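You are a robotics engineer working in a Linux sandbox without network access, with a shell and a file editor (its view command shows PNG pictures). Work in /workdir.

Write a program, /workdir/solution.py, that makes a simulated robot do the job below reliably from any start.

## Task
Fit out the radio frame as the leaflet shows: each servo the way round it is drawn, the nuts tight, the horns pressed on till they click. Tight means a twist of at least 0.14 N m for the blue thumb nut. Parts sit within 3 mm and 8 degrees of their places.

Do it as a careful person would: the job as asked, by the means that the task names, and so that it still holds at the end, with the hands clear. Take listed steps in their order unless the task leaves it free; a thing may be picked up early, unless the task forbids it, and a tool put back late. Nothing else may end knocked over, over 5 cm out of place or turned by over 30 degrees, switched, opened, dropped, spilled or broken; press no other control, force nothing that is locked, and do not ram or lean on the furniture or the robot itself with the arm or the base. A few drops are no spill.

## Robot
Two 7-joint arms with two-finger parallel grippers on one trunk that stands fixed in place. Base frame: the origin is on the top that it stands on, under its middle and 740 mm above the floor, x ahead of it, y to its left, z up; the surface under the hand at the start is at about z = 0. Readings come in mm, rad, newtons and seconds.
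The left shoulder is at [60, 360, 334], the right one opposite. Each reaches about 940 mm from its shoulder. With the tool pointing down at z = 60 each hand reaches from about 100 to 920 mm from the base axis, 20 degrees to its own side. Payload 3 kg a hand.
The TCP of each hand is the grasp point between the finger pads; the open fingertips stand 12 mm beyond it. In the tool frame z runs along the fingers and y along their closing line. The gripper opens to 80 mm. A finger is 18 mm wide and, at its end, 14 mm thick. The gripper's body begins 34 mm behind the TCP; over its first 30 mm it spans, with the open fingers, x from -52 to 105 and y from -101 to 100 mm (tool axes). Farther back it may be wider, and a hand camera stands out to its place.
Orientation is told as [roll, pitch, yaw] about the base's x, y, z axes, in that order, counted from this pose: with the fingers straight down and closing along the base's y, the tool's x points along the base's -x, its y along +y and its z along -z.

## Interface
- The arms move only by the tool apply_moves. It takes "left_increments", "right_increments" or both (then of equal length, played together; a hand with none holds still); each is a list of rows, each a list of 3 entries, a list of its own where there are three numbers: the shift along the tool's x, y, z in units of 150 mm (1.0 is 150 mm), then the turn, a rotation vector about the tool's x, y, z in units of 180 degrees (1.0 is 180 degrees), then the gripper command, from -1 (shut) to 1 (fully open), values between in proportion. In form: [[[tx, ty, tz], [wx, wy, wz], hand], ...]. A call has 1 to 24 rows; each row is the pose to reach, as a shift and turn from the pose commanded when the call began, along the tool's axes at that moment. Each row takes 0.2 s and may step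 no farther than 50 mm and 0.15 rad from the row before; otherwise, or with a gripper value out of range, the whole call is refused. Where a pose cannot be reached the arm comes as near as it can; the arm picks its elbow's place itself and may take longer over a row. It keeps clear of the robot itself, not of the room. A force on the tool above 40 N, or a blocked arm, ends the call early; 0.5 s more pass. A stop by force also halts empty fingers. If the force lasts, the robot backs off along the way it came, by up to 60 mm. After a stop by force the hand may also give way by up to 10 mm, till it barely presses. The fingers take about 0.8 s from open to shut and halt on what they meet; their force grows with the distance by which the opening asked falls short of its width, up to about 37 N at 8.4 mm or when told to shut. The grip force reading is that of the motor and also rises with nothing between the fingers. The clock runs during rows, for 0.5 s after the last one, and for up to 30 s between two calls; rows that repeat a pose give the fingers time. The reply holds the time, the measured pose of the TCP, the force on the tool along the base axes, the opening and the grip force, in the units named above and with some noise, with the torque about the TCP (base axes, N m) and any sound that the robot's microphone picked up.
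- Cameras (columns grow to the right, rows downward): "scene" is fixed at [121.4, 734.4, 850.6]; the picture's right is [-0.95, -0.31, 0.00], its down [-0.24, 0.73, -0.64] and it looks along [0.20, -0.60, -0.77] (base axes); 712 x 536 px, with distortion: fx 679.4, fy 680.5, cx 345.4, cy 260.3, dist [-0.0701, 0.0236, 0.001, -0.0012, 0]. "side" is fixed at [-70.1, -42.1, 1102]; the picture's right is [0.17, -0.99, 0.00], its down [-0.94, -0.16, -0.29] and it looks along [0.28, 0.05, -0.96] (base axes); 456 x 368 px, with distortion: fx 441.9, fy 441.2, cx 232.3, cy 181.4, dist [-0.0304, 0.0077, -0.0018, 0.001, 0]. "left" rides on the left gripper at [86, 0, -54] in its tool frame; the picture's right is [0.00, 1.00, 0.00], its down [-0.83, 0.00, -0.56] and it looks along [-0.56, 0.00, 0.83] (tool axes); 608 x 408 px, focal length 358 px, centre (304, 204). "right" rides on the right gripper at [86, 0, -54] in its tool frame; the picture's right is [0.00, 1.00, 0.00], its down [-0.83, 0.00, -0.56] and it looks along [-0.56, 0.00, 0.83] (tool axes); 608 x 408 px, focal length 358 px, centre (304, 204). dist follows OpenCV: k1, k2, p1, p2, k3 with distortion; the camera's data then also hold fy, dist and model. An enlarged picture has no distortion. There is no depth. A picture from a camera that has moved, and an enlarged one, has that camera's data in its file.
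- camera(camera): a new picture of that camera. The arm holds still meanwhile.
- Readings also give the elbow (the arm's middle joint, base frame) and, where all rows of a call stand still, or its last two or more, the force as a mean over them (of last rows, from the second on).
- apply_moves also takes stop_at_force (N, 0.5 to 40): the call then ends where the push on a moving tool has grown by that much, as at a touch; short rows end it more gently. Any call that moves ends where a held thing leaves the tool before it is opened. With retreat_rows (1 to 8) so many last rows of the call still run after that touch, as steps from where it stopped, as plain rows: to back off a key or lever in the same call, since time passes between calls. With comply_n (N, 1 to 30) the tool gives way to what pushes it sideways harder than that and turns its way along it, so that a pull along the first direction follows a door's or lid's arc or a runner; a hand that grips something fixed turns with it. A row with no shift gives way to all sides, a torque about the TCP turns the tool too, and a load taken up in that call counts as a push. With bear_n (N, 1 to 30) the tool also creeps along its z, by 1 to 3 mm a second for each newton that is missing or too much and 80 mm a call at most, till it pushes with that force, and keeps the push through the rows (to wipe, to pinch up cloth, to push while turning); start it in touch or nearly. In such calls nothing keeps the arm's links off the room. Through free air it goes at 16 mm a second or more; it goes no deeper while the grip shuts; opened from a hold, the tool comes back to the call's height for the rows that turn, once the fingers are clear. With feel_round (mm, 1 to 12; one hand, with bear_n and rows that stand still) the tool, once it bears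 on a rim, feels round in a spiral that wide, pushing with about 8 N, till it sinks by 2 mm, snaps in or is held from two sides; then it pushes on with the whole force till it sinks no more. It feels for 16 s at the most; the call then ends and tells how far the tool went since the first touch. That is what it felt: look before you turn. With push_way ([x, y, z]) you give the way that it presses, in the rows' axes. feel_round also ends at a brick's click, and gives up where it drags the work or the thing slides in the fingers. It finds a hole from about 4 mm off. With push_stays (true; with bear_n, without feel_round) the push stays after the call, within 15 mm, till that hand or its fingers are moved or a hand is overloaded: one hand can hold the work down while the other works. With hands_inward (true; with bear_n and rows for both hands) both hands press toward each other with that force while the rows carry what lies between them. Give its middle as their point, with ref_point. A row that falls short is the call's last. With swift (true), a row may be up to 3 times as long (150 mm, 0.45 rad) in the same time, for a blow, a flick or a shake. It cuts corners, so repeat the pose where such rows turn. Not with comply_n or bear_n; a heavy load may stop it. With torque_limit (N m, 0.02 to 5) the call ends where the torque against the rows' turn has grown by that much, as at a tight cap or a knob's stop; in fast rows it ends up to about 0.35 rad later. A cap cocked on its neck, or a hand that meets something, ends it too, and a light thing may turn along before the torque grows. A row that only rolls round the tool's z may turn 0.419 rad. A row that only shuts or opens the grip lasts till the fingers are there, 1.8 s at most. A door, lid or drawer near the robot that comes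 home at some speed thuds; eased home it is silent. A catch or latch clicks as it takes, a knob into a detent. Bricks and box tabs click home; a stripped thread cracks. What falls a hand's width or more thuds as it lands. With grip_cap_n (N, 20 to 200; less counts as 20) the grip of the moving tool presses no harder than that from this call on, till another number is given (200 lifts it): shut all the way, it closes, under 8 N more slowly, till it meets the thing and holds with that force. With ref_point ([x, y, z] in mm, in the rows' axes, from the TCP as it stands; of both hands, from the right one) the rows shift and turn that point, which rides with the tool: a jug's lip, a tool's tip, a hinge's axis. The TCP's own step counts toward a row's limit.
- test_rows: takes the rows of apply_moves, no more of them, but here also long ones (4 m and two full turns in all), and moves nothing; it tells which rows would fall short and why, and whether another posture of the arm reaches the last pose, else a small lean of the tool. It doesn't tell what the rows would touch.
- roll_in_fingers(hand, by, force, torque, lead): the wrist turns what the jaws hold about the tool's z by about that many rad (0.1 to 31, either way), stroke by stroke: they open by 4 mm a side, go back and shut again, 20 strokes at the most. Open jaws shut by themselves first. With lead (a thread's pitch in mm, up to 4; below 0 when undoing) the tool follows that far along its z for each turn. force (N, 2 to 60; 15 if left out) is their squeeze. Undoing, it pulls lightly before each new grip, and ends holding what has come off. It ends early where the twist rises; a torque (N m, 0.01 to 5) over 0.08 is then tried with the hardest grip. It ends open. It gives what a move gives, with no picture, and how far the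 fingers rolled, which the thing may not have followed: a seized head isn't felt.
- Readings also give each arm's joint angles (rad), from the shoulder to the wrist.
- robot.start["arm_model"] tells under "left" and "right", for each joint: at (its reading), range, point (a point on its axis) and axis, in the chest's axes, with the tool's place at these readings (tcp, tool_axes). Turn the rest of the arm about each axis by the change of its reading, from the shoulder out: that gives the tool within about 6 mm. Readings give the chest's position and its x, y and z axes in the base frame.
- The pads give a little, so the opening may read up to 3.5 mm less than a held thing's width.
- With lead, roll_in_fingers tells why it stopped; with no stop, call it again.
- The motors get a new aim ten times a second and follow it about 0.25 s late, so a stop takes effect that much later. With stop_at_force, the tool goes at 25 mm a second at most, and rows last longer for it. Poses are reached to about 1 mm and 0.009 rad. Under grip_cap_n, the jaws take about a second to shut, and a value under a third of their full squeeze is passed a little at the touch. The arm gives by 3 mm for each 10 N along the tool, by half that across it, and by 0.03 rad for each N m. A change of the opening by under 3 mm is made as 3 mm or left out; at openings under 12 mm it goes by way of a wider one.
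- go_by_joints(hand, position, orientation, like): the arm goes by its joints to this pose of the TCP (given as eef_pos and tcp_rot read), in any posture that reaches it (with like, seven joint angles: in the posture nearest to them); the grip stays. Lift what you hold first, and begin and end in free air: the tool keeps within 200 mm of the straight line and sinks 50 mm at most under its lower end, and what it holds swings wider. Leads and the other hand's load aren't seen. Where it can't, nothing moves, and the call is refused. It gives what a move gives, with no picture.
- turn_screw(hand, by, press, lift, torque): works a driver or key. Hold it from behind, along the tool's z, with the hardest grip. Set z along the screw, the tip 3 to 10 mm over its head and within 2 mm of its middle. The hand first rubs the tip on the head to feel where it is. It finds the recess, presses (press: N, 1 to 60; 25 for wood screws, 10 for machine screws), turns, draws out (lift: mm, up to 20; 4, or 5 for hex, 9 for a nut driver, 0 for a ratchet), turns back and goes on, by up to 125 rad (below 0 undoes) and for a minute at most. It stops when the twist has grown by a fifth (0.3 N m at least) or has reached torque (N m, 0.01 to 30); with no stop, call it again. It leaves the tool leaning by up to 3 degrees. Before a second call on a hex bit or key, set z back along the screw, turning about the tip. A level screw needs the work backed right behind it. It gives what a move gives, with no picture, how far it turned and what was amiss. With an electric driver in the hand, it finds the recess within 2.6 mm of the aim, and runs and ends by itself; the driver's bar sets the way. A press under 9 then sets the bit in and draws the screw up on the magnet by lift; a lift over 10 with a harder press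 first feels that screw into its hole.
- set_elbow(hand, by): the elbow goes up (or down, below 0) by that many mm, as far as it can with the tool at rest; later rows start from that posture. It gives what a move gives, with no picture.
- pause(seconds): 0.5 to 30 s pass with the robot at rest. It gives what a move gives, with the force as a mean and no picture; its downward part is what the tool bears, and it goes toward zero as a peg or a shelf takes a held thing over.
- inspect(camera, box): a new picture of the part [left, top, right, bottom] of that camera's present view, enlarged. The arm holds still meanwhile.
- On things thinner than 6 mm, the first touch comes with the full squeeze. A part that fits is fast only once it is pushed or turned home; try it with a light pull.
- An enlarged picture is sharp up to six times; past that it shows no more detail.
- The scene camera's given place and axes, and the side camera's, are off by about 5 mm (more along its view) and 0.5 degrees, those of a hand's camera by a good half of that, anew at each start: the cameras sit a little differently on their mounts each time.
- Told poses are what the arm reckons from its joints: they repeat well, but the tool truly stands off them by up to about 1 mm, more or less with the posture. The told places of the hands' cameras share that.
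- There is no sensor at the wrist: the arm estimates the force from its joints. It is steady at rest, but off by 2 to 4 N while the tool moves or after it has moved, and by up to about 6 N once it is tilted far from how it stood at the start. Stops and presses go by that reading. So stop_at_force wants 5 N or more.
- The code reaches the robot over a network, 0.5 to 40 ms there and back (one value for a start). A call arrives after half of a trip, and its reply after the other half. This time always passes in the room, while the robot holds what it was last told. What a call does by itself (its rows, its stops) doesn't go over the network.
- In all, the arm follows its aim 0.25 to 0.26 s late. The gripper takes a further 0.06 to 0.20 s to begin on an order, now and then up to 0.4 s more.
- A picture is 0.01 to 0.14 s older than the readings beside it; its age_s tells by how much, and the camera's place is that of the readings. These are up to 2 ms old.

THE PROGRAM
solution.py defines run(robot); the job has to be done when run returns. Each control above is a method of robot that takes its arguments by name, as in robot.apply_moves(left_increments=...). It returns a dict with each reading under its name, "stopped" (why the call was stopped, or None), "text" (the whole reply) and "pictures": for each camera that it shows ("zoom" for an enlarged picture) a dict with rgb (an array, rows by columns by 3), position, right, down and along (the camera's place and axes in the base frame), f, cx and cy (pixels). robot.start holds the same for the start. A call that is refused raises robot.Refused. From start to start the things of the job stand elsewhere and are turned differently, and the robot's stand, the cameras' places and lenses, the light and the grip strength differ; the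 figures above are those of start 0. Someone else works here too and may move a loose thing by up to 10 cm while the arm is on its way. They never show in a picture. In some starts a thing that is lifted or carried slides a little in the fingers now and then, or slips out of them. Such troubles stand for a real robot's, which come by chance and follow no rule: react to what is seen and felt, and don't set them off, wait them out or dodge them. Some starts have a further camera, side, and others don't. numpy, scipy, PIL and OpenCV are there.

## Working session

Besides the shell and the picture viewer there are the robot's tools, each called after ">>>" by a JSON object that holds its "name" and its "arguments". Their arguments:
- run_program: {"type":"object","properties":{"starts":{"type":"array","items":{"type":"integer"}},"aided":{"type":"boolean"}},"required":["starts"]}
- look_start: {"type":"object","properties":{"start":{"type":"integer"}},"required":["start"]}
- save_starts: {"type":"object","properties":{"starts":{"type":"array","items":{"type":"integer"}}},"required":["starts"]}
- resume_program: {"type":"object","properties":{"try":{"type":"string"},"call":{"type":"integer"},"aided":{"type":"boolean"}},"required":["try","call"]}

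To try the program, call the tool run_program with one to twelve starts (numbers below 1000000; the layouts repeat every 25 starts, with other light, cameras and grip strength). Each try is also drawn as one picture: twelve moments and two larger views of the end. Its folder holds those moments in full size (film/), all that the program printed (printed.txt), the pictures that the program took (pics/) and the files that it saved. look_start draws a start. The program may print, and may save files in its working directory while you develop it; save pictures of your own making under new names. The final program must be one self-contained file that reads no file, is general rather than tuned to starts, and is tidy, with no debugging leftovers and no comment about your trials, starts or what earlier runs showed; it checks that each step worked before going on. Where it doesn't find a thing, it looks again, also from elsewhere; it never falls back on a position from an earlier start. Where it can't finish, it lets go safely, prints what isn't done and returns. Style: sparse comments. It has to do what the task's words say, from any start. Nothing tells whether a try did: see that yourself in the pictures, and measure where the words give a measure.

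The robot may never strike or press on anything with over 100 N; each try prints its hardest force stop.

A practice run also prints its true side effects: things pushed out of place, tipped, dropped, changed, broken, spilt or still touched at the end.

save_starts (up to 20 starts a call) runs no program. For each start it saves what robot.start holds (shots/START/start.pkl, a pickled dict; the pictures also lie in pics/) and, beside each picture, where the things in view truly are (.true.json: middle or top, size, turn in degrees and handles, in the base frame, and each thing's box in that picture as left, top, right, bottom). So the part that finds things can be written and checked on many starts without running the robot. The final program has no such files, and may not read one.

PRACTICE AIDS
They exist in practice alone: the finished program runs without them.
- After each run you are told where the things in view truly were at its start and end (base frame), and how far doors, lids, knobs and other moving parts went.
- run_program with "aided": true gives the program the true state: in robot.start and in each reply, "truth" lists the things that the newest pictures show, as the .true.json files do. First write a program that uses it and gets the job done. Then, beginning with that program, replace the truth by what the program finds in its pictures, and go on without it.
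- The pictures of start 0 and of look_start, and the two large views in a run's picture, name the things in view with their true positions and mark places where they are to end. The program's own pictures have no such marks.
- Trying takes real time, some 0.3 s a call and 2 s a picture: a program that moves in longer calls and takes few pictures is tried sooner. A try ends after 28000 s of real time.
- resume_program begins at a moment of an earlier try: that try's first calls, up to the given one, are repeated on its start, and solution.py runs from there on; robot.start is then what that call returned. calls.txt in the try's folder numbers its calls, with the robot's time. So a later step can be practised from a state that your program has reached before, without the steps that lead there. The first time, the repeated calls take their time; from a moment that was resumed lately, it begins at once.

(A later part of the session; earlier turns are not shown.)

```bash
cd /workdir && cat src/c_vision.py src/d_parts.py
```

```text
# ---------------------------------------------------------------- pictures and shape fitting

# For each colour: its hue and the spread of it in degrees, its least and its greatest saturation.
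HUES = {'grey': (0, 400, -1, .22), 'green': (118, 42, .14, 9), 'blue': (180, 22, .5, 9), 'red': (-22, 24, .55, 9),
        'yellow': (22, 13, .55, 9), 'wood': (8, 22, .15, .7), 'purple': (-105, 35, .22, 9)}
PAINTS = list(HUES) + ['ink']


def ramp(value, low, high):
    return np.clip((value - low) / (high - low), 0, 1)


def hue_and_saturation(rgb):
    r, g, b = np.moveaxis(np.log(rgb + 8), -1, 0)
    u, v = (r - b) / 2 ** .5, (2 * g - r - b) / 6 ** .5
    return np.arctan2(v, u), np.hypot(u, v)


def tints(rgb):
    """How much each pixel is of each colour, from 0 to 1."""
    hue, saturation = hue_and_saturation(rgb)
    return {name: ramp(np.abs(wrap(hue - middle * DEG)), 1.25 * spread * DEG, .75 * spread * DEG)
            * ramp(saturation, low - .2 * abs(low), low + .2 * abs(low)) * ramp(saturation, 1.25 * high, .75 * high)
            for name, (middle, spread, low, high) in HUES.items()}


def white_of(views):
    """The colour that grey things have in these views."""
    pixels, white = np.vstack([view.blurred(2)[::4, ::4].reshape(-1, 3) for view in views]), np.array([1.07, 1.04, .89])
    for limit in (.22, .18, .14, .1):
        saturation = hue_and_saturation(pixels / white)[1]
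        white = np.median(pixels[saturation <= max(limit, np.percentile(saturation, 10))], 0)
        white /= white.mean()
    return white


def camera_pose(picture):
    axes = np.array([picture[key] for key in ('right', 'down', 'along')], float).T
    return pose(Rotation.from_matrix(axes).as_matrix(), picture['position'])


def sample(image, uv):
    flat = uv.reshape(-1, 2).astype(np.float32)
    grid = np.pad(flat, ((0, -len(flat) % 512 + 512), (0, 0))).reshape(-1, 512, 2)
    values = cv2.remap(image, grid, None, cv2.INTER_LINEAR, borderMode=cv2.BORDER_REPLICATE)
    return values.reshape((-1,) + image.shape[2:])[:len(flat)].reshape(uv.shape[:-1] + image.shape[2:])


class View:
    """A hand camera's picture, with its pose and the solids that may stand in its way."""

    def __init__(self, picture, tool, camera, screens=(), white=(1., 1., 1.)):
        self.tool, self.T = tool, tool @ camera
        self.rgb = np.asarray(picture['rgb'], np.float32) / np.float32(white)
        self.f = picture['f']
        self.centre = np.array([picture['cx'], picture['cy']]) - .5
        self.size = np.array(self.rgb.shape[1::-1])
        self.screens = list(screens)
        self.cache = {}

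    @property
    def eye(self):
        return self.T[:3, 3]

    def depth(self, points):
        return np.maximum((points - self.eye) @ self.T[:3, 2], 1.)

    def project(self, points):
        return (points - self.eye) @ self.T[:3, :2] * (self.f / self.depth(points))[..., None] + self.centre

    def inside(self, uv, margin=2):
        return np.all((uv >= margin) & (uv <= self.size - 1 - margin), -1)

    def sees(self, points, screens=()):
        seen = self.inside(self.project(points))
        for solid in itertools.chain(self.screens, screens):
            seen &= ~solid.hides(points, self.eye, -.3)
        return seen

    def rays(self, uv):
        return unit((np.asarray(uv, float) - self.centre) / self.f @ self.T[:3, :2].T + self.T[:3, 2])

    def on_level(self, uv, z):
        ray = self.rays(uv)
        return self.eye + ray * ((z - self.eye[2]) / np.minimum(ray[..., 2], -1e-3))[..., None]

    def blurred(self, sigma):
        sigma = max(.75, round(sigma * 2) / 2)
        if sigma not in self.cache:
            self.cache[sigma] = cv2.GaussianBlur(self.rgb, (0, 0), sigma)
        return self.cache[sigma]

    def reduced(self, scale):
        """A smaller copy of the picture, the places of its pixels, and which of them are not screened."""
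        small = cv2.resize(self.rgb, None, fx=scale, fy=scale, interpolation=cv2.INTER_AREA)
        uv = (np.indices(small.shape[:2])[::-1].transpose(1, 2, 0) + .5) / scale - .5
        return small, uv, ~self.covered(uv, self.screens, 2.)

    def covered(self, uv, solids, grow):
        far, mask = self.eye + 3000 * self.rays(uv).reshape(-1, 3), np.zeros(uv.shape[:-1], bool)
        for solid in solids:
            mask |= solid.hides(far, self.eye, grow).reshape(mask.shape)
        return mask

    def cues(self, scale):
        """Reduced maps of the edges in eight directions, followed by those of the paints."""
        small, _, shown = self.reduced(scale)
        gx, gy = (cv2.Sobel(np.sqrt(small + 10), -1, *order) / 8 for order in ((1, 0), (0, 1)))
        whole, maps = np.hypot(norm(gx), norm(gy)) + 1e-6, []
        for angle in np.arange(8) * np.pi / 8:
            across = norm(gx * np.cos(angle) + gy * np.sin(angle))
            edges = across ** 2 / (across ** 2 + .06) * (across / whole) ** 6
            maps.append(np.where(shown, cv2.GaussianBlur(edges, (0, 0), .9), .15))
        maps += [np.where(shown, cv2.dilate(tint, np.ones((3, 3))), .4) for tint in tints(small).values()]
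        return np.array(maps + [np.ones_like(whole)], np.float32)

    def blobs(self, distance, masks):
        """Pixels round which a colour stands out, strongest first, for each colour."""
        grain = 3.
        small, uv, shown = self.reduced(min(1., distance / self.f / grain))
        shown &= ~self.covered(uv, masks, 3.)
        ground = cv2.medianBlur(np.clip(small, 0, 255).astype(np.uint8), 33).astype(np.float32)
        maps, light = tints(small), np.log((small.mean(2) + 8) / (ground.mean(2) + 8))
        contrast = np.maximum(ramp(light, -.08, -.3), (1 - tints(ground)['grey']) * ramp(light, .55, .35))
        maps['black'] = np.maximum(maps['grey'] * contrast, maps['purple'])
        maps['white'] = maps['grey'] * ramp(light, .08, .3)
        found = {}
        for name, tint in maps.items():
            tint = (tint * shown).astype(np.float32)
            heap = cv2.GaussianBlur(tint, (0, 0), 8 / grain) - .5 * cv2.GaussianBlur(tint, (0, 0), 25 / grain)
            peaks = (heap > .2) & (heap == cv2.dilate(heap, np.ones((13, 13))))
            found[name] = uv[peaks][np.argsort(-heap[peaks])]
        return found


class Shape:
    """What a thing looks like: samples of its edges and its paint, and the solids that it fills."""

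    def __init__(self, spacing=1.5):
        self.spacing = spacing
        self.edges, self.paint = np.zeros((0, 14)), np.zeros((0, 7))
        self.rods, self.solids, self.slack = [], [], []

    def edge(self, points, tangent, face_a, face_b, rounding=0., crease=1.):
        columns = [np.broadcast_to(np.asarray(v, float), points.shape) for v in (points, tangent, face_a, face_b)]
        columns[1:] = map(unit, columns[1:])
        self.edges = np.vstack([self.edges, np.hstack(columns + [np.tile((rounding, crease), (len(points), 1))])])

    def line(self, a, b, face_a, face_b, rounding=0., crease=1.):
        a, b = np.array(a, float), np.array(b, float)
        n = max(2, int(norm(b - a) / self.spacing))
        self.edge(a + np.outer((np.arange(n) + .75) / (n + .5), b - a), b - a, face_a, face_b, rounding, crease)

    def outline(self, corners, face):
        for a, b in zip(corners, np.roll(corners, 1, 0)):
            self.line(a, b, face, face)

    def coat(self, colour, points, faces):
        points = np.array(points, float).reshape(-1, 3)
        rows = np.c_[points, np.broadcast_to(faces, points.shape), np.full(len(points), PAINTS.index(colour))]
        self.paint = np.vstack([self.paint, rows])

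    def strip(self, area):
        self.paint = self.paint[area.distance(self.paint[:, :3]) > .8]

    def patch(self, colour, x, y, z, face):
        """Paints over a flat rectangle, given by two spans and a level."""
        area = block(*(np.broadcast_to(span, 2) for span in (x, y, z)))
        self.strip(area)
        inner = np.maximum(area.half - self.spacing, 0)
        ticks = [np.linspace(-h, h, int(np.ceil(h / (1.6 * self.spacing))) + 1) for h in inner]
        self.coat(colour, area.T[:3, 3] + list(itertools.product(*ticks)), face)

    def panel(self, colour, x, y, z, face):
        self.patch(colour, x, y, z, face)
        corners = np.array(list(itertools.product(*map(np.atleast_1d, (x, y, z)))), float)
        self.outline(corners[[0, 1, 3, 2]], face)

    def fill(self, solid, slack=.3):
        self.solids.append(solid)
        self.slack.append(slack)

    def box(self, colour, x, y, z, rounding=0., crease=.3):
        solid = block(x, y, z)
        self.fill(solid, .3 + .32 * rounding)
        core, axes = solid.half - rounding, np.eye(3)
        for i, sa, sb in itertools.product(range(3), (-1, 1), (-1, 1)):
            a, b = sa * axes[i - 1], sb * axes[i - 2]
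            middle = solid.T[:3, 3] + (a + b) * core
            self.line(middle - axes[i] * core, middle + axes[i] * core, a, b, rounding, crease)
        for i, end in itertools.product(range(3), (0, 1)):
            spans = [span[end] if k == i else span for k, span in enumerate((x, y, z))]
            self.patch(colour, *spans, (2 * end - 1) * axes[i])

    def spokes(self, radius):
        angles = np.linspace(0, 2 * np.pi, max(20, int(2 * np.pi * radius / self.spacing)), endpoint=False)
        return rot(2, angles)[:, :, 0]

    def ring(self, centre, radius, face_a=(0, 1), face_b=None, crease=1.):
        """A circular edge between two faces, each given by its radial and axial normal."""
        out = self.spokes(radius)
        faces = [out * face[0] + UP * face[1] for face in (face_a, face_b or face_a)]
        self.edge(np.array(centre) + radius * out, np.cross(UP, out), *faces, 0., crease)

    def drum(self, colour, x, y, radius, z, chamfer=0., crease=.3):
        self.fill(post(x, y, radius, z), .3 + .5 * chamfer)
        out = self.spokes(radius)[::4]
        self.coat(colour, (x, y, np.mean(z)) + radius * out, out)
        self.rods.append((x, y, radius, z[0] + chamfer, z[1] - chamfer))
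        for level, way in zip(z, (-1, 1)):
            self.coat(colour, (x, y, level) + .6 * radius * out, way * UP)
            if chamfer:
                self.ring((x, y, level), radius - chamfer, (0, way), (1, way), crease)
                self.ring((x, y, level - way * chamfer), radius, (1, 0), (1, way), crease)
            else:
                self.ring((x, y, level), radius, (0, way), (1, 0), crease)

    def placed(self, T):
        return [solid.moved(T) for solid in self.solids]

    def open_to(self, points, eye):
        free = np.ones(len(points), bool)
        for solid, slack in zip(self.solids, self.slack):
            free &= ~solid.hides(points, eye, -slack)
        return free

    def contours(self, eye):
        """Points, tangents and weights of the edges that show from the eye, in the shape's axes."""
        points, tangents, face_a, face_b = self.edges[:, :12].reshape(-1, 4, 3).transpose(1, 0, 2)
        sight = unit(eye - points)
        front_a, front_b = np.sum(face_a * sight, 1), np.sum(face_b * sight, 1)
        rim = (front_a > 0) != (front_b > 0)
        across = unit(np.cross(sight, tangents))
        across *= np.sign(np.sum(across * (face_a + face_b), 1))[:, None]
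        points = points + self.edges[:, 12:13] * np.where(rim[:, None], across, unit(face_a + face_b))
        weights = np.where(rim, 1., self.edges[:, 13] * (np.minimum(front_a, front_b) > .12))
        rows = [np.c_[points, tangents, weights][weights > 0]]
        for x, y, radius, low, high in self.rods:
            to_eye = eye[:2] - (x, y)
            if norm(to_eye) > 1.5 * radius:
                for side in (-1, 1):
                    angle = np.arctan2(to_eye[1], to_eye[0]) + side * np.arccos(radius / norm(to_eye))
                    levels = np.linspace(low, high, int((high - low) / self.spacing) + 4)[1:-1]
                    rows.append([(x + radius * np.cos(angle), y + radius * np.sin(angle), z, 0, 0, 1, 1)
                                 for z in levels])
        rows = np.vstack(rows)
        rows = rows[self.open_to(rows[:, :3], eye)]
        return rows[:, :3], rows[:, 3:6], rows[:, 6]

    def colours(self, eye):
        """Points, colour numbers and weights of the paint that shows from the eye."""
        rows = self.paint[np.sum(self.paint[:, 3:6] * unit(eye - self.paint[:, :3]), 1) > .3]
        rows = rows[self.open_to(rows[:, :3], eye)]
        numbers = rows[:, 6].astype(int)
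        return rows[:, :3], numbers, np.bincount(numbers)[numbers] ** -.6


def match_edges(shape, T, view, reach, screens=()):
    """Looks across each modelled edge, up to reach mm, for the edge in the picture.

    Returns the points, the unit directions of search, the offsets found (nan for none) and weights.
    """
    points, tangents, weights = shape.contours(carry(inv(T), view.eye))
    points, tangents = carry(T, points), tangents @ T[:3, :3].T
    seen = view.sees(points, screens)
    points, tangents, weights = points[seen], tangents[seen], weights[seen]
    if not len(points):
        return points, points, weights, weights
    across = np.cross(unit(view.eye - points), tangents)
    weights, across = weights * norm(across), unit(across)
    pixel = float(np.median(view.depth(points))) / view.f
    step = max(reach / 9, .6 * pixel)
    n = int(np.clip(np.ceil(reach / step), 3, 9)) + 2
    offsets = np.arange(-n, n + 1) * step
    probes = (points[:, None, None] + offsets[:, None, None] * across[:, None, None]
              + np.linspace(-.4, .4, 5)[:, None] * shape.spacing * tangents[:, None, None])
    profile = sample(view.blurred(.6 * step / pixel), view.project(probes)).mean(2)
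    slope = norm(profile[:, 2:] - profile[:, :-2])
    left, mid, right = slope[:, :-2], slope[:, 1:-1], slope[:, 2:]
    offsets, contrast = offsets[2:-2], mid / np.sqrt(profile[:, 2:-2].mean(2) + 10)
    merit = np.where((mid >= left) & (mid >= right) & (contrast > .5),
                     np.minimum(contrast, 4.) * np.exp(-(offsets / offsets[-1]) ** 2), 0)
    rows, best = np.arange(len(points)), merit.argmax(1)
    left, mid, right = left[rows, best], mid[rows, best], right[rows, best]
    found = offsets[best] + step * .5 * (left - right) / np.minimum(left + right - 2 * mid, -1e-6)
    return points, across, np.where(merit[rows, best] > 0, found, np.nan), weights


def robust_step(J, offsets, weights, reach, stiffness, gone):
    step = np.zeros(len(gone))
    for scale in reach * np.array([1, .7, .5, .35, .25, .25]):
        w = 6 * weights / (1 + ((offsets - J @ step) / scale) ** 2) ** 2
        step = np.linalg.solve(J.T * w @ J + stiffness, J.T @ (w * offsets) - stiffness @ gone)
    return step


FREE = (10, 10, 10, .3, .3, .3)
LEVEL = (10, 10, .02, 2e-4, 2e-4, .3)


def fit(shape, T, views, reaches=(2.5, 1.5, .8, .5), play=FREE, axes=np.eye(3), screens=()):
    """Moves the shape onto the edges in the views; play is its freedom along and about the axes."""
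    pivot = pose(axes, T[:3, 3])
    local, d, stiffness = inv(pivot) @ T, np.zeros(6), np.diag(1 / np.square(play))
< truncated lines 305-342 >
...pose), best first."""
    centres = np.array([carry(T, middle) for T in poses])
    scores, lines = np.ones(len(poses)), []
    for view in views:
        scale = min(1., float(np.median(view.depth(centres))) / view.f / grain)
        n = int(np.ceil(span * view.f * scale / np.median(view.depth(centres))))
        maps = np.pad(view.cues(scale), ((0, 0), (2 * n, 2 * n), (2 * n, 2 * n)), constant_values=.15)
        windows = np.lib.stride_tricks.sliding_window_view(maps, (2 * n + 1, 2 * n + 1), (1, 2))

        def gather(layers, points, weights):
            cells = np.rint((view.project(points) + .5) * scale - .5).astype(int) + n
            u, v = np.clip(cells, 0, np.array(windows.shape[2:0:-1]) - 1).T
            return np.tensordot(np.float32(weights / weights.sum()), windows[layers, v, u], 1) if len(u) else 1.

        moves = []
        for k, T in enumerate(poses):
            eye = carry(inv(T), view.eye)
            points, tangents, weights = (column[::2] for column in shape.contours(eye))
            way = view.project(carry(T, points + tangents)) - view.project(carry(T, points))
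            layers = np.rint(np.arctan2(way[:, 1], way[:, 0]) * 8 / np.pi + 4).astype(int) % 8
            heat = gather(layers, carry(T, points), weights)
            points, numbers, weights = shape.colours(eye)
            heat = heat * gather(8 + numbers, carry(T, points), weights)
            scores[k] *= heat.max() ** (1 / len(views))
            moves.append(np.unravel_index(heat.argmax(), heat.shape)[::-1])
        lines.append((view.eye, view.rays(view.project(centres) + (np.array(moves) - n) / scale)))
    planes = [(np.eye(3) - rays[:, :, None] * rays[:, None], eye) for eye, rays in lines]
    A = sum(P for P, _ in planes) + 1e-3 * np.outer(UP, UP)
    moved = np.linalg.solve(A, (sum(P @ eye for P, eye in planes) + 1e-3 * centres * UP)[..., None])[..., 0]
    scores /= 1 + sum(norm(np.einsum('nij,nj->ni', P, moved - eye)) for P, eye in planes) ** 2 / 100
    return [(scores[k], shift(*moved[k] - centres[k]) @ poses[k]) for k in np.argsort(-scores)]


def footprint(views, colour, level):
    """Level pose of the largest patch of a colour in the views, with y along its length."""
    grid = np.stack(np.meshgrid(np.arange(0, 700, 3.), np.arange(-720, 720, 3.), [level], indexing='ij'), -1)[:, :, 0]
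    seen = [view.sees(grid.reshape(-1, 3)).reshape(grid.shape[:2]) for view in views]
    votes = [tints(sample(view.blurred(1), view.project(grid)))[colour] for view in views]
    mask = np.uint8(np.sum(np.multiply(votes, seen), 0) > .5 * np.sum(seen, 0))
    mask = cv2.morphologyEx(mask, cv2.MORPH_CLOSE, np.ones((4, 4)))
    count, labels, stats, _ = cv2.connectedComponentsWithStats(cv2.morphologyEx(mask, cv2.MORPH_OPEN, np.ones((5, 5))))
    for label in 1 + np.argsort(-stats[1:, cv2.CC_STAT_AREA])[:3]:
        (x, y), (a, b), angle = cv2.minAreaRect(np.float32(grid[labels == label][:, :2]))
        yield shift(x, y, level) @ turn_z((angle + 90 * (a > b)) * DEG)


def calibrate(shape, T, views, reaches):
    """Finds a camera's mount and the pose of a level shape together, from views taken all round it."""
    mount, start = inv(views[0].tool) @ views[0].T, T
    play = np.r_[3, 3, 3, .006, .006, .006, 10, 10, .3, 1e-3, 1e-3, .1, [.2] * 3 * len(views)]
    d, stiffness = np.zeros(len(play)), np.diag(play ** -2.)
    for reach in reaches:
        J, offsets, weights = [], [], []
        for k, view in enumerate(views):
            own = slice(12 + 3 * k, 15 + 3 * k)
            points, across, found, weight = match_edges(shape, shift(*d[own]) @ T, view, reach)
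            rows, axes, ok = np.zeros((len(points), len(d))), view.T[:3, :3], np.isfinite(found)
            rows[:, :6] = -np.c_[across @ axes, np.cross(points - view.eye, across) @ axes]
            rows[:, 6:12], rows[:, own] = np.c_[across, np.cross(points - T[:3, 3], across)], across
            J, offsets, weights = J + [rows[ok]], np.r_[offsets, found[ok]], np.r_[weights, weight[ok]]
        d += robust_step(np.vstack(J), offsets, weights, reach, stiffness, d)
        T = shift(*start[:3, 3]) @ twist(d[6:12]) @ pose(start[:3, :3])
        for view in views:
            view.T = view.tool @ mount @ twist(d[:6])
    return mount @ twist(d[:6]), T


# ---------------------------------------------------------------- the parts of the kit

SLOTS = (-34, 34, 0)
STUDS = tuple(itertools.product((-27, 27), (-82, 82)))
RECEIVER_AT, BATTERY_AT, WEIGHT_AT = -140, 142, 200
SHAFT_AT = 10
MAT_TOP, STAND_TOP, FRAME_TOP = 9., 21., 47.
SHEET = shift(z=2) @ turn_y(-62 * DEG)
PLAN_AT = np.array([64., -153., 0.])


def servo_shape():
    shape = Shape()
    shape.box('grey', (-20, 20), (-10, 10), (0, 36.4), 1.2)
    shape.box('grey', (-27, 27), (-9, 9), (26.2, 28.7), .4)
    shape.drum('grey', SHAFT_AT, 0, 7.2, (36.4, 39.5))
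    shape.drum('yellow', SHAFT_AT, 0, 3, (39, 43), .5, .6)
    for side in (-1, 1):
        shape.patch('purple', (-19, 19), 10 * side, (9, 22.7), (0, side, 0))
        shape.patch('purple', 20 * side, (-9, 9), (9, 22.7), (side, 0, 0))
        shape.panel('grey', (-13, 13), 10.1 * side, (9.5, 21), (0, side, 0))
        for z in (9, 22.7):
            shape.line((-19, 10 * side, z), (19, 10 * side, z), (0, side, 0), (0, side, 0))
            shape.line((20 * side, -9, z), (20 * side, 9, z), (side, 0, 0), (side, 0, 0))
    return shape


def bar_shape():
    shape = Shape(2.)
    shape.box('red', (-91, 91), (-6, 6), (0, 8), .5)
    for x in (-82, 82):
        shape.ring((x, 0, 8), 2.9)
        shape.ring((x, 0, 0), 2.9, (0, -1))
    return shape


def nut_shape():
    shape = Shape(1.)
    shape.drum('blue', 0, 0, 10.7, (4, 14), .6)
    shape.drum('blue', 0, 0, 6, (0, 4))
    shape.ring((0, 0, 14), 3.45)
    shape.ring((0, 0, 0), 3.45, (0, -1))
    return shape


def horn_shape():
    shape = Shape(1.)
    shape.drum('grey', 0, 0, 11, (3.5, 9), .5)
    shape.drum('grey', 0, 0, 5.5, (0, 3.5))
    shape.ring((0, 0, 9.1), 2.2)
    shape.ring((0, 0, 0), 3.2, (0, -1))
    return shape


def receiver_shape():
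    shape = Shape()
    shape.box('yellow', (-23, 23), (-13, 13), (0, 18), 2.5, .1)
    shape.panel('grey', -23.1, (-9, 9), (8, 15), (-1, 0, 0))
    shape.strip(block((-18, 18), (-3.5, 3.5), (18, 18)))
    lettering = [(x, y, 18) for x in (-16.5, 12.5, 16.6) for y in (-2, 0, 2)] + [(-8.1, 0, 18), (5.7, 0, 18)]
    shape.coat('ink', lettering, UP)
    return shape


def battery_shape():
    shape = Shape(2.)
    shape.box('green', (-36, 36), (-17, 17), (0, 22), 3.5, .1)
    shape.panel('grey', (-30.6, 30.6), (-13.75, 13.75), 22.1, UP)
    return shape


def weight_shape():
    shape = Shape(1.)
    shape.drum('yellow', 0, 0, 12, (0, 24), 1., .6)
    return shape


def frame_shape():
    """The frame about its middle slot, with the top of its plate at z = 0 and its nose along y."""
    shape = Shape(2.)

    def wall(corners, z, crease):
        corners = np.c_[corners, np.full(len(corners), z)]
        for a, b in zip(corners, np.roll(corners, -1, 0)):
            shape.line(a, b, UP, np.cross(b - a, UP), 0., crease)

    def oblong(y, a, b):
        return [(a, y - b), (a, y + b), (-a, y + b), (-a, y - b)]

    side = [(34, -172), (50, -100), (50, 100), (46, 165), (28, 210), (14, 226)]
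    wall(side + [(-x, y) for x, y in side[::-1]], 0, 0.)
    for y in SLOTS:
        wall(oblong(y, 20.4, 10.4)[::-1], 0, .5)
    for y, a, b, height in ((RECEIVER_AT, 23.5, 13.5, 6), (BATTERY_AT, 36.5, 17.5, 8)):
        wall(oblong(y, a + 3.5, b + 3.5), height, 0.)
        wall(oblong(y, a, b)[::-1], height - 1.2, 0.)
    shape.ring((0, WEIGHT_AT, 7.6), 15.9, (1, 0), (0, 1), 0.)
    shape.ring((0, WEIGHT_AT, 6.9), 12.6, (-1, 0), (0, 1), 0.)
    for x, y in STUDS:
        shape.rods.append((x, y, 2.4, 11, 22))
    return shape


def leaflet_shape():
    """The leaflet in its own plane, with x up the sheet from the middle of its lower edge."""
    shape = Shape(6.)
    shape.outline([(0, -210, 0), (297, -210, 0), (297, 210, 0), (0, 210, 0)], UP)
    for y in (-102, 0, 102):
        shape.line((8, y, 0), (266, y, 0), UP, UP)
    shape.line((137, -204, 0), (137, 204, 0), UP, UP)
    return shape


def sphere_points(count):
    z = 1 - (2 * np.arange(count) + 1) / count
    return np.sqrt(1 - z * z)[:, None] * rot(2, 2.39996 * np.arange(count))[:, :, 0] + z[:, None] * UP


# Spots of the finger pads that may take hold (tool x and z), and what each costs.
PAD_SPOTS = ((0, 7.5, 0), (0, 3, .15), (0, 9.7, .25), (6, 9.3, .7), (-6, 9.3, .7))
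GRASP_ANGLES = np.add.outer((0, 90, 180, 270), (0, 15, 30, 35, 45, 55, 60, 75)).ravel() * DEG


class Kind:
    """A sort of part: its looks, its symmetries, the ways it can lie and the ways it can be held.

    Each hold is a point between the pads, the axis along which they close, and the width there.
    """

    def __init__(self, name, shape, clue, spins, flips, ups, holds, entry):
        self.name, self.shape, self.clue, self.entry, self.round = name, shape, clue, entry, spins > 2
        self.skin = shape.edges[:, [0, 1, 2, 12]]
        self.middle = UP * (self.skin[:, 2] + self.skin[:, 3]).max() / 2
        self.radius = (norm(self.skin[:, :3] - self.middle) + self.skin[:, 3]).max()
        self.turns = np.array([shift(*self.middle) @ turn_z(2 * np.pi * k / spins) @ turn_x(np.pi * flip)
                               @ shift(*-self.middle) for k in range(spins) for flip in range(flips)])
        self.ups = np.array(ups, float)
        grasps = [(shift(*point) @ pose(swing(np.eye(3)[1], np.eye(3)[axis])) @ turn_y(angle) @ turn_z(side) @ DOWN
                   @ shift(-x, 0, -z), width, cost + .1 * rank)
                  for rank, (point, axis, width) in enumerate(holds) for angle in GRASP_ANGLES
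                  for side in (0, np.pi) for x, z, cost in PAD_SPOTS]
        grasps = [(G, width, cost) for G, width, cost in grasps if self.fits_in_hand(G, width)]
        grasps, self.widths, self.costs = map(np.array, zip(*grasps))
        self.grasps = self.turns[:, None] @ grasps

    def fits_in_hand(self, G, width):
        spheres = np.vstack([PALM, finger_spheres(width + 3)])
        return clearance(carry(G, spheres[:, :3]), spheres[:, 3], self.shape.solids) > .7

    def centre(self, T):
        return carry(T, self.middle)

    def bottom(self, T):
        return (carry(T, self.skin[:, :3])[:, 2] - self.skin[:, 3]).min()

    def tidy(self, T):
        """The same pose, with a leaning round part spun so that its y axis is level."""
        if self.round and abs(T[2, 2]) < .999:
            return T @ turn_z(np.arctan2(T[2, 1], T[2, 0]))
        return T

    def twin(self, T, like):
        """Of the poses that look the same as T, the one that is turned most like the given one."""
        twins = T @ self.turns
        best = twins[np.einsum('nij,ij->n', twins[:, :3, :3], like[:3, :3]).argmax()]
        return pose(swing(like[:3, 2], best[:3, 2]) @ like[:3, :3], best[:3, 3]) if self.round else best

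    def mismatch(self, A, B):
        """How far the part's surface moves between two poses, at the most."""
        return norm(carry(self.twin(A, B), self.skin[:, :3]) - carry(B, self.skin[:, :3])).max()

    def distinct(self, ups):
        kept = []
        for up in ups:
            if all((self.turns[:, :3, :3] @ up @ known).max() < .975 for known in kept):
                kept.append(up)
        return kept

    def attitudes(self, centre, ups, count):
        """Poses about a centre, with each of the part's given directions upward, at so many headings."""
        return [shift(*centre) @ turn_z(yaw) @ pose(swing(up + 1e-7, UP)) @ shift(*-self.middle)
                for up in self.distinct(ups)
                for yaw in np.arange(1 if self.round and abs(up[2]) == 1 else count) * 2 * np.pi / count]

    def settled(self, T, levels):
        """The pose laid flat on the nearest level, or None if it is not nearly so."""
        ups = (T @ self.turns)[:, :3, :3] @ self.ups.T
        up = max(ups.transpose(0, 2, 1).reshape(-1, 3), key=lambda way: way[2])
        flat = shift(*self.centre(T)) @ pose(swing(up, UP)) @ shift(*-self.centre(T)) @ T
        flat = shift(z=min((level - self.bottom(flat) for level in levels), key=abs)) @ flat
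        return flat if self.mismatch(flat, T) < 1.8 + .03 * self.radius else None

    def recognise(self, views, centre, span, levels, screens=(), tumbled=False):
        """The likeliest pose near a point, with its likeness; tumbled tries every attitude."""
        ups, grain = (sphere_points(100), 2.) if tumbled else (self.ups, 1.4)
        poses = self.attitudes(centre, ups, int(np.clip(2.2 * self.radius / grain, 16, 24 if tumbled else 144)))
        starts, found = [], []
        ranked = sweep(self.shape, self.middle, poses, views, span, grain)
        for score, T in ranked[:150]:
            if len(starts) == (14 if tumbled else 6) or score < .65 * ranked[0][0]:
                break
            if all(self.mismatch(T, known) > min(.4 * self.radius, 10) for known in starts):
                starts.append(T)
        for T in starts:
            T = fit(self.shape, T, views, (3.5, 2.5, 2, 1.5, 1, .6), screens=screens)
            odds = 1. if (T @ self.turns)[:, 2, 2].max() > .8 else .92
            flat = self.settled(T, levels)
            if flat is None:
                sunk = len(views) > 1 and self.bottom(T) < levels[0] - 3
                found.append((likeness(self.shape, T, views, screens) * odds * (.5 if sunk else .92), T))
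            else:
                flat = fit(self.shape, flat, views, (1.5, .8, .5), LEVEL, screens=screens)
                found.append((likeness(self.shape, flat, views, screens) * odds, flat))
                found.append((likeness(self.shape, T, views, screens) * odds * .75, T))
        score, T = max(found, key=lambda entry: entry[0])
        return self.tidy(T), score


X, Y, Z = np.eye(3)
SERVO = Kind('servo', servo_shape(), 'black', 1, 1, (Z, Y, -Y),
             [((0, 0, 34.5), 0, 40), ((0, 0, 26), 1, 20), ((0, 0, 27.4), 0, 54), ((0, 0, 11), 0, 40)], 25.8)
BAR = Kind('clamp bar', bar_shape(), 'red', 2, 2, (Z, Y), [((58, 0, 6.2), 1, 12)], 21.6)
NUT = Kind('thumb nut', nut_shape(), 'blue', 12, 1, (Z, -Z, X), [((0, 0, 8.5), 1, 20.6)], 8.5)
HORN = Kind('servo horn', horn_shape(), 'white', 12, 1, (Z, -Z, X), [((0, 0, 6.5), 1, 22), ((0, 0, 4), 1, 22)], 3.)
RECEIVER = Kind('receiver', receiver_shape(), 'yellow', 1, 1, (Z, -Z, Y, -Y),
                [((0, 0, 13), 1, 26), ((0, 0, 11), 0, 46), ((0, 0, 9), 2, 18)], 6.)
BATTERY = Kind('battery', battery_shape(), 'white', 2, 1, (Z, -Z, Y),
               [((0, 0, 15), 1, 34), ((0, 0, 12), 0, 72), ((0, 0, 11), 2, 22)], 8.)
WEIGHT = Kind('nose weight', weight_shape(), 'yellow', 12, 2, (Z, X), [((0, 0, 16), 1, 24)], 8.)
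KIT = {SERVO: 3, BAR: 2, NUT: 4, HORN: 3, RECEIVER: 1, BATTERY: 1, WEIGHT: 1}
FRAME, LEAFLET = frame_shape(), leaflet_shape()
```

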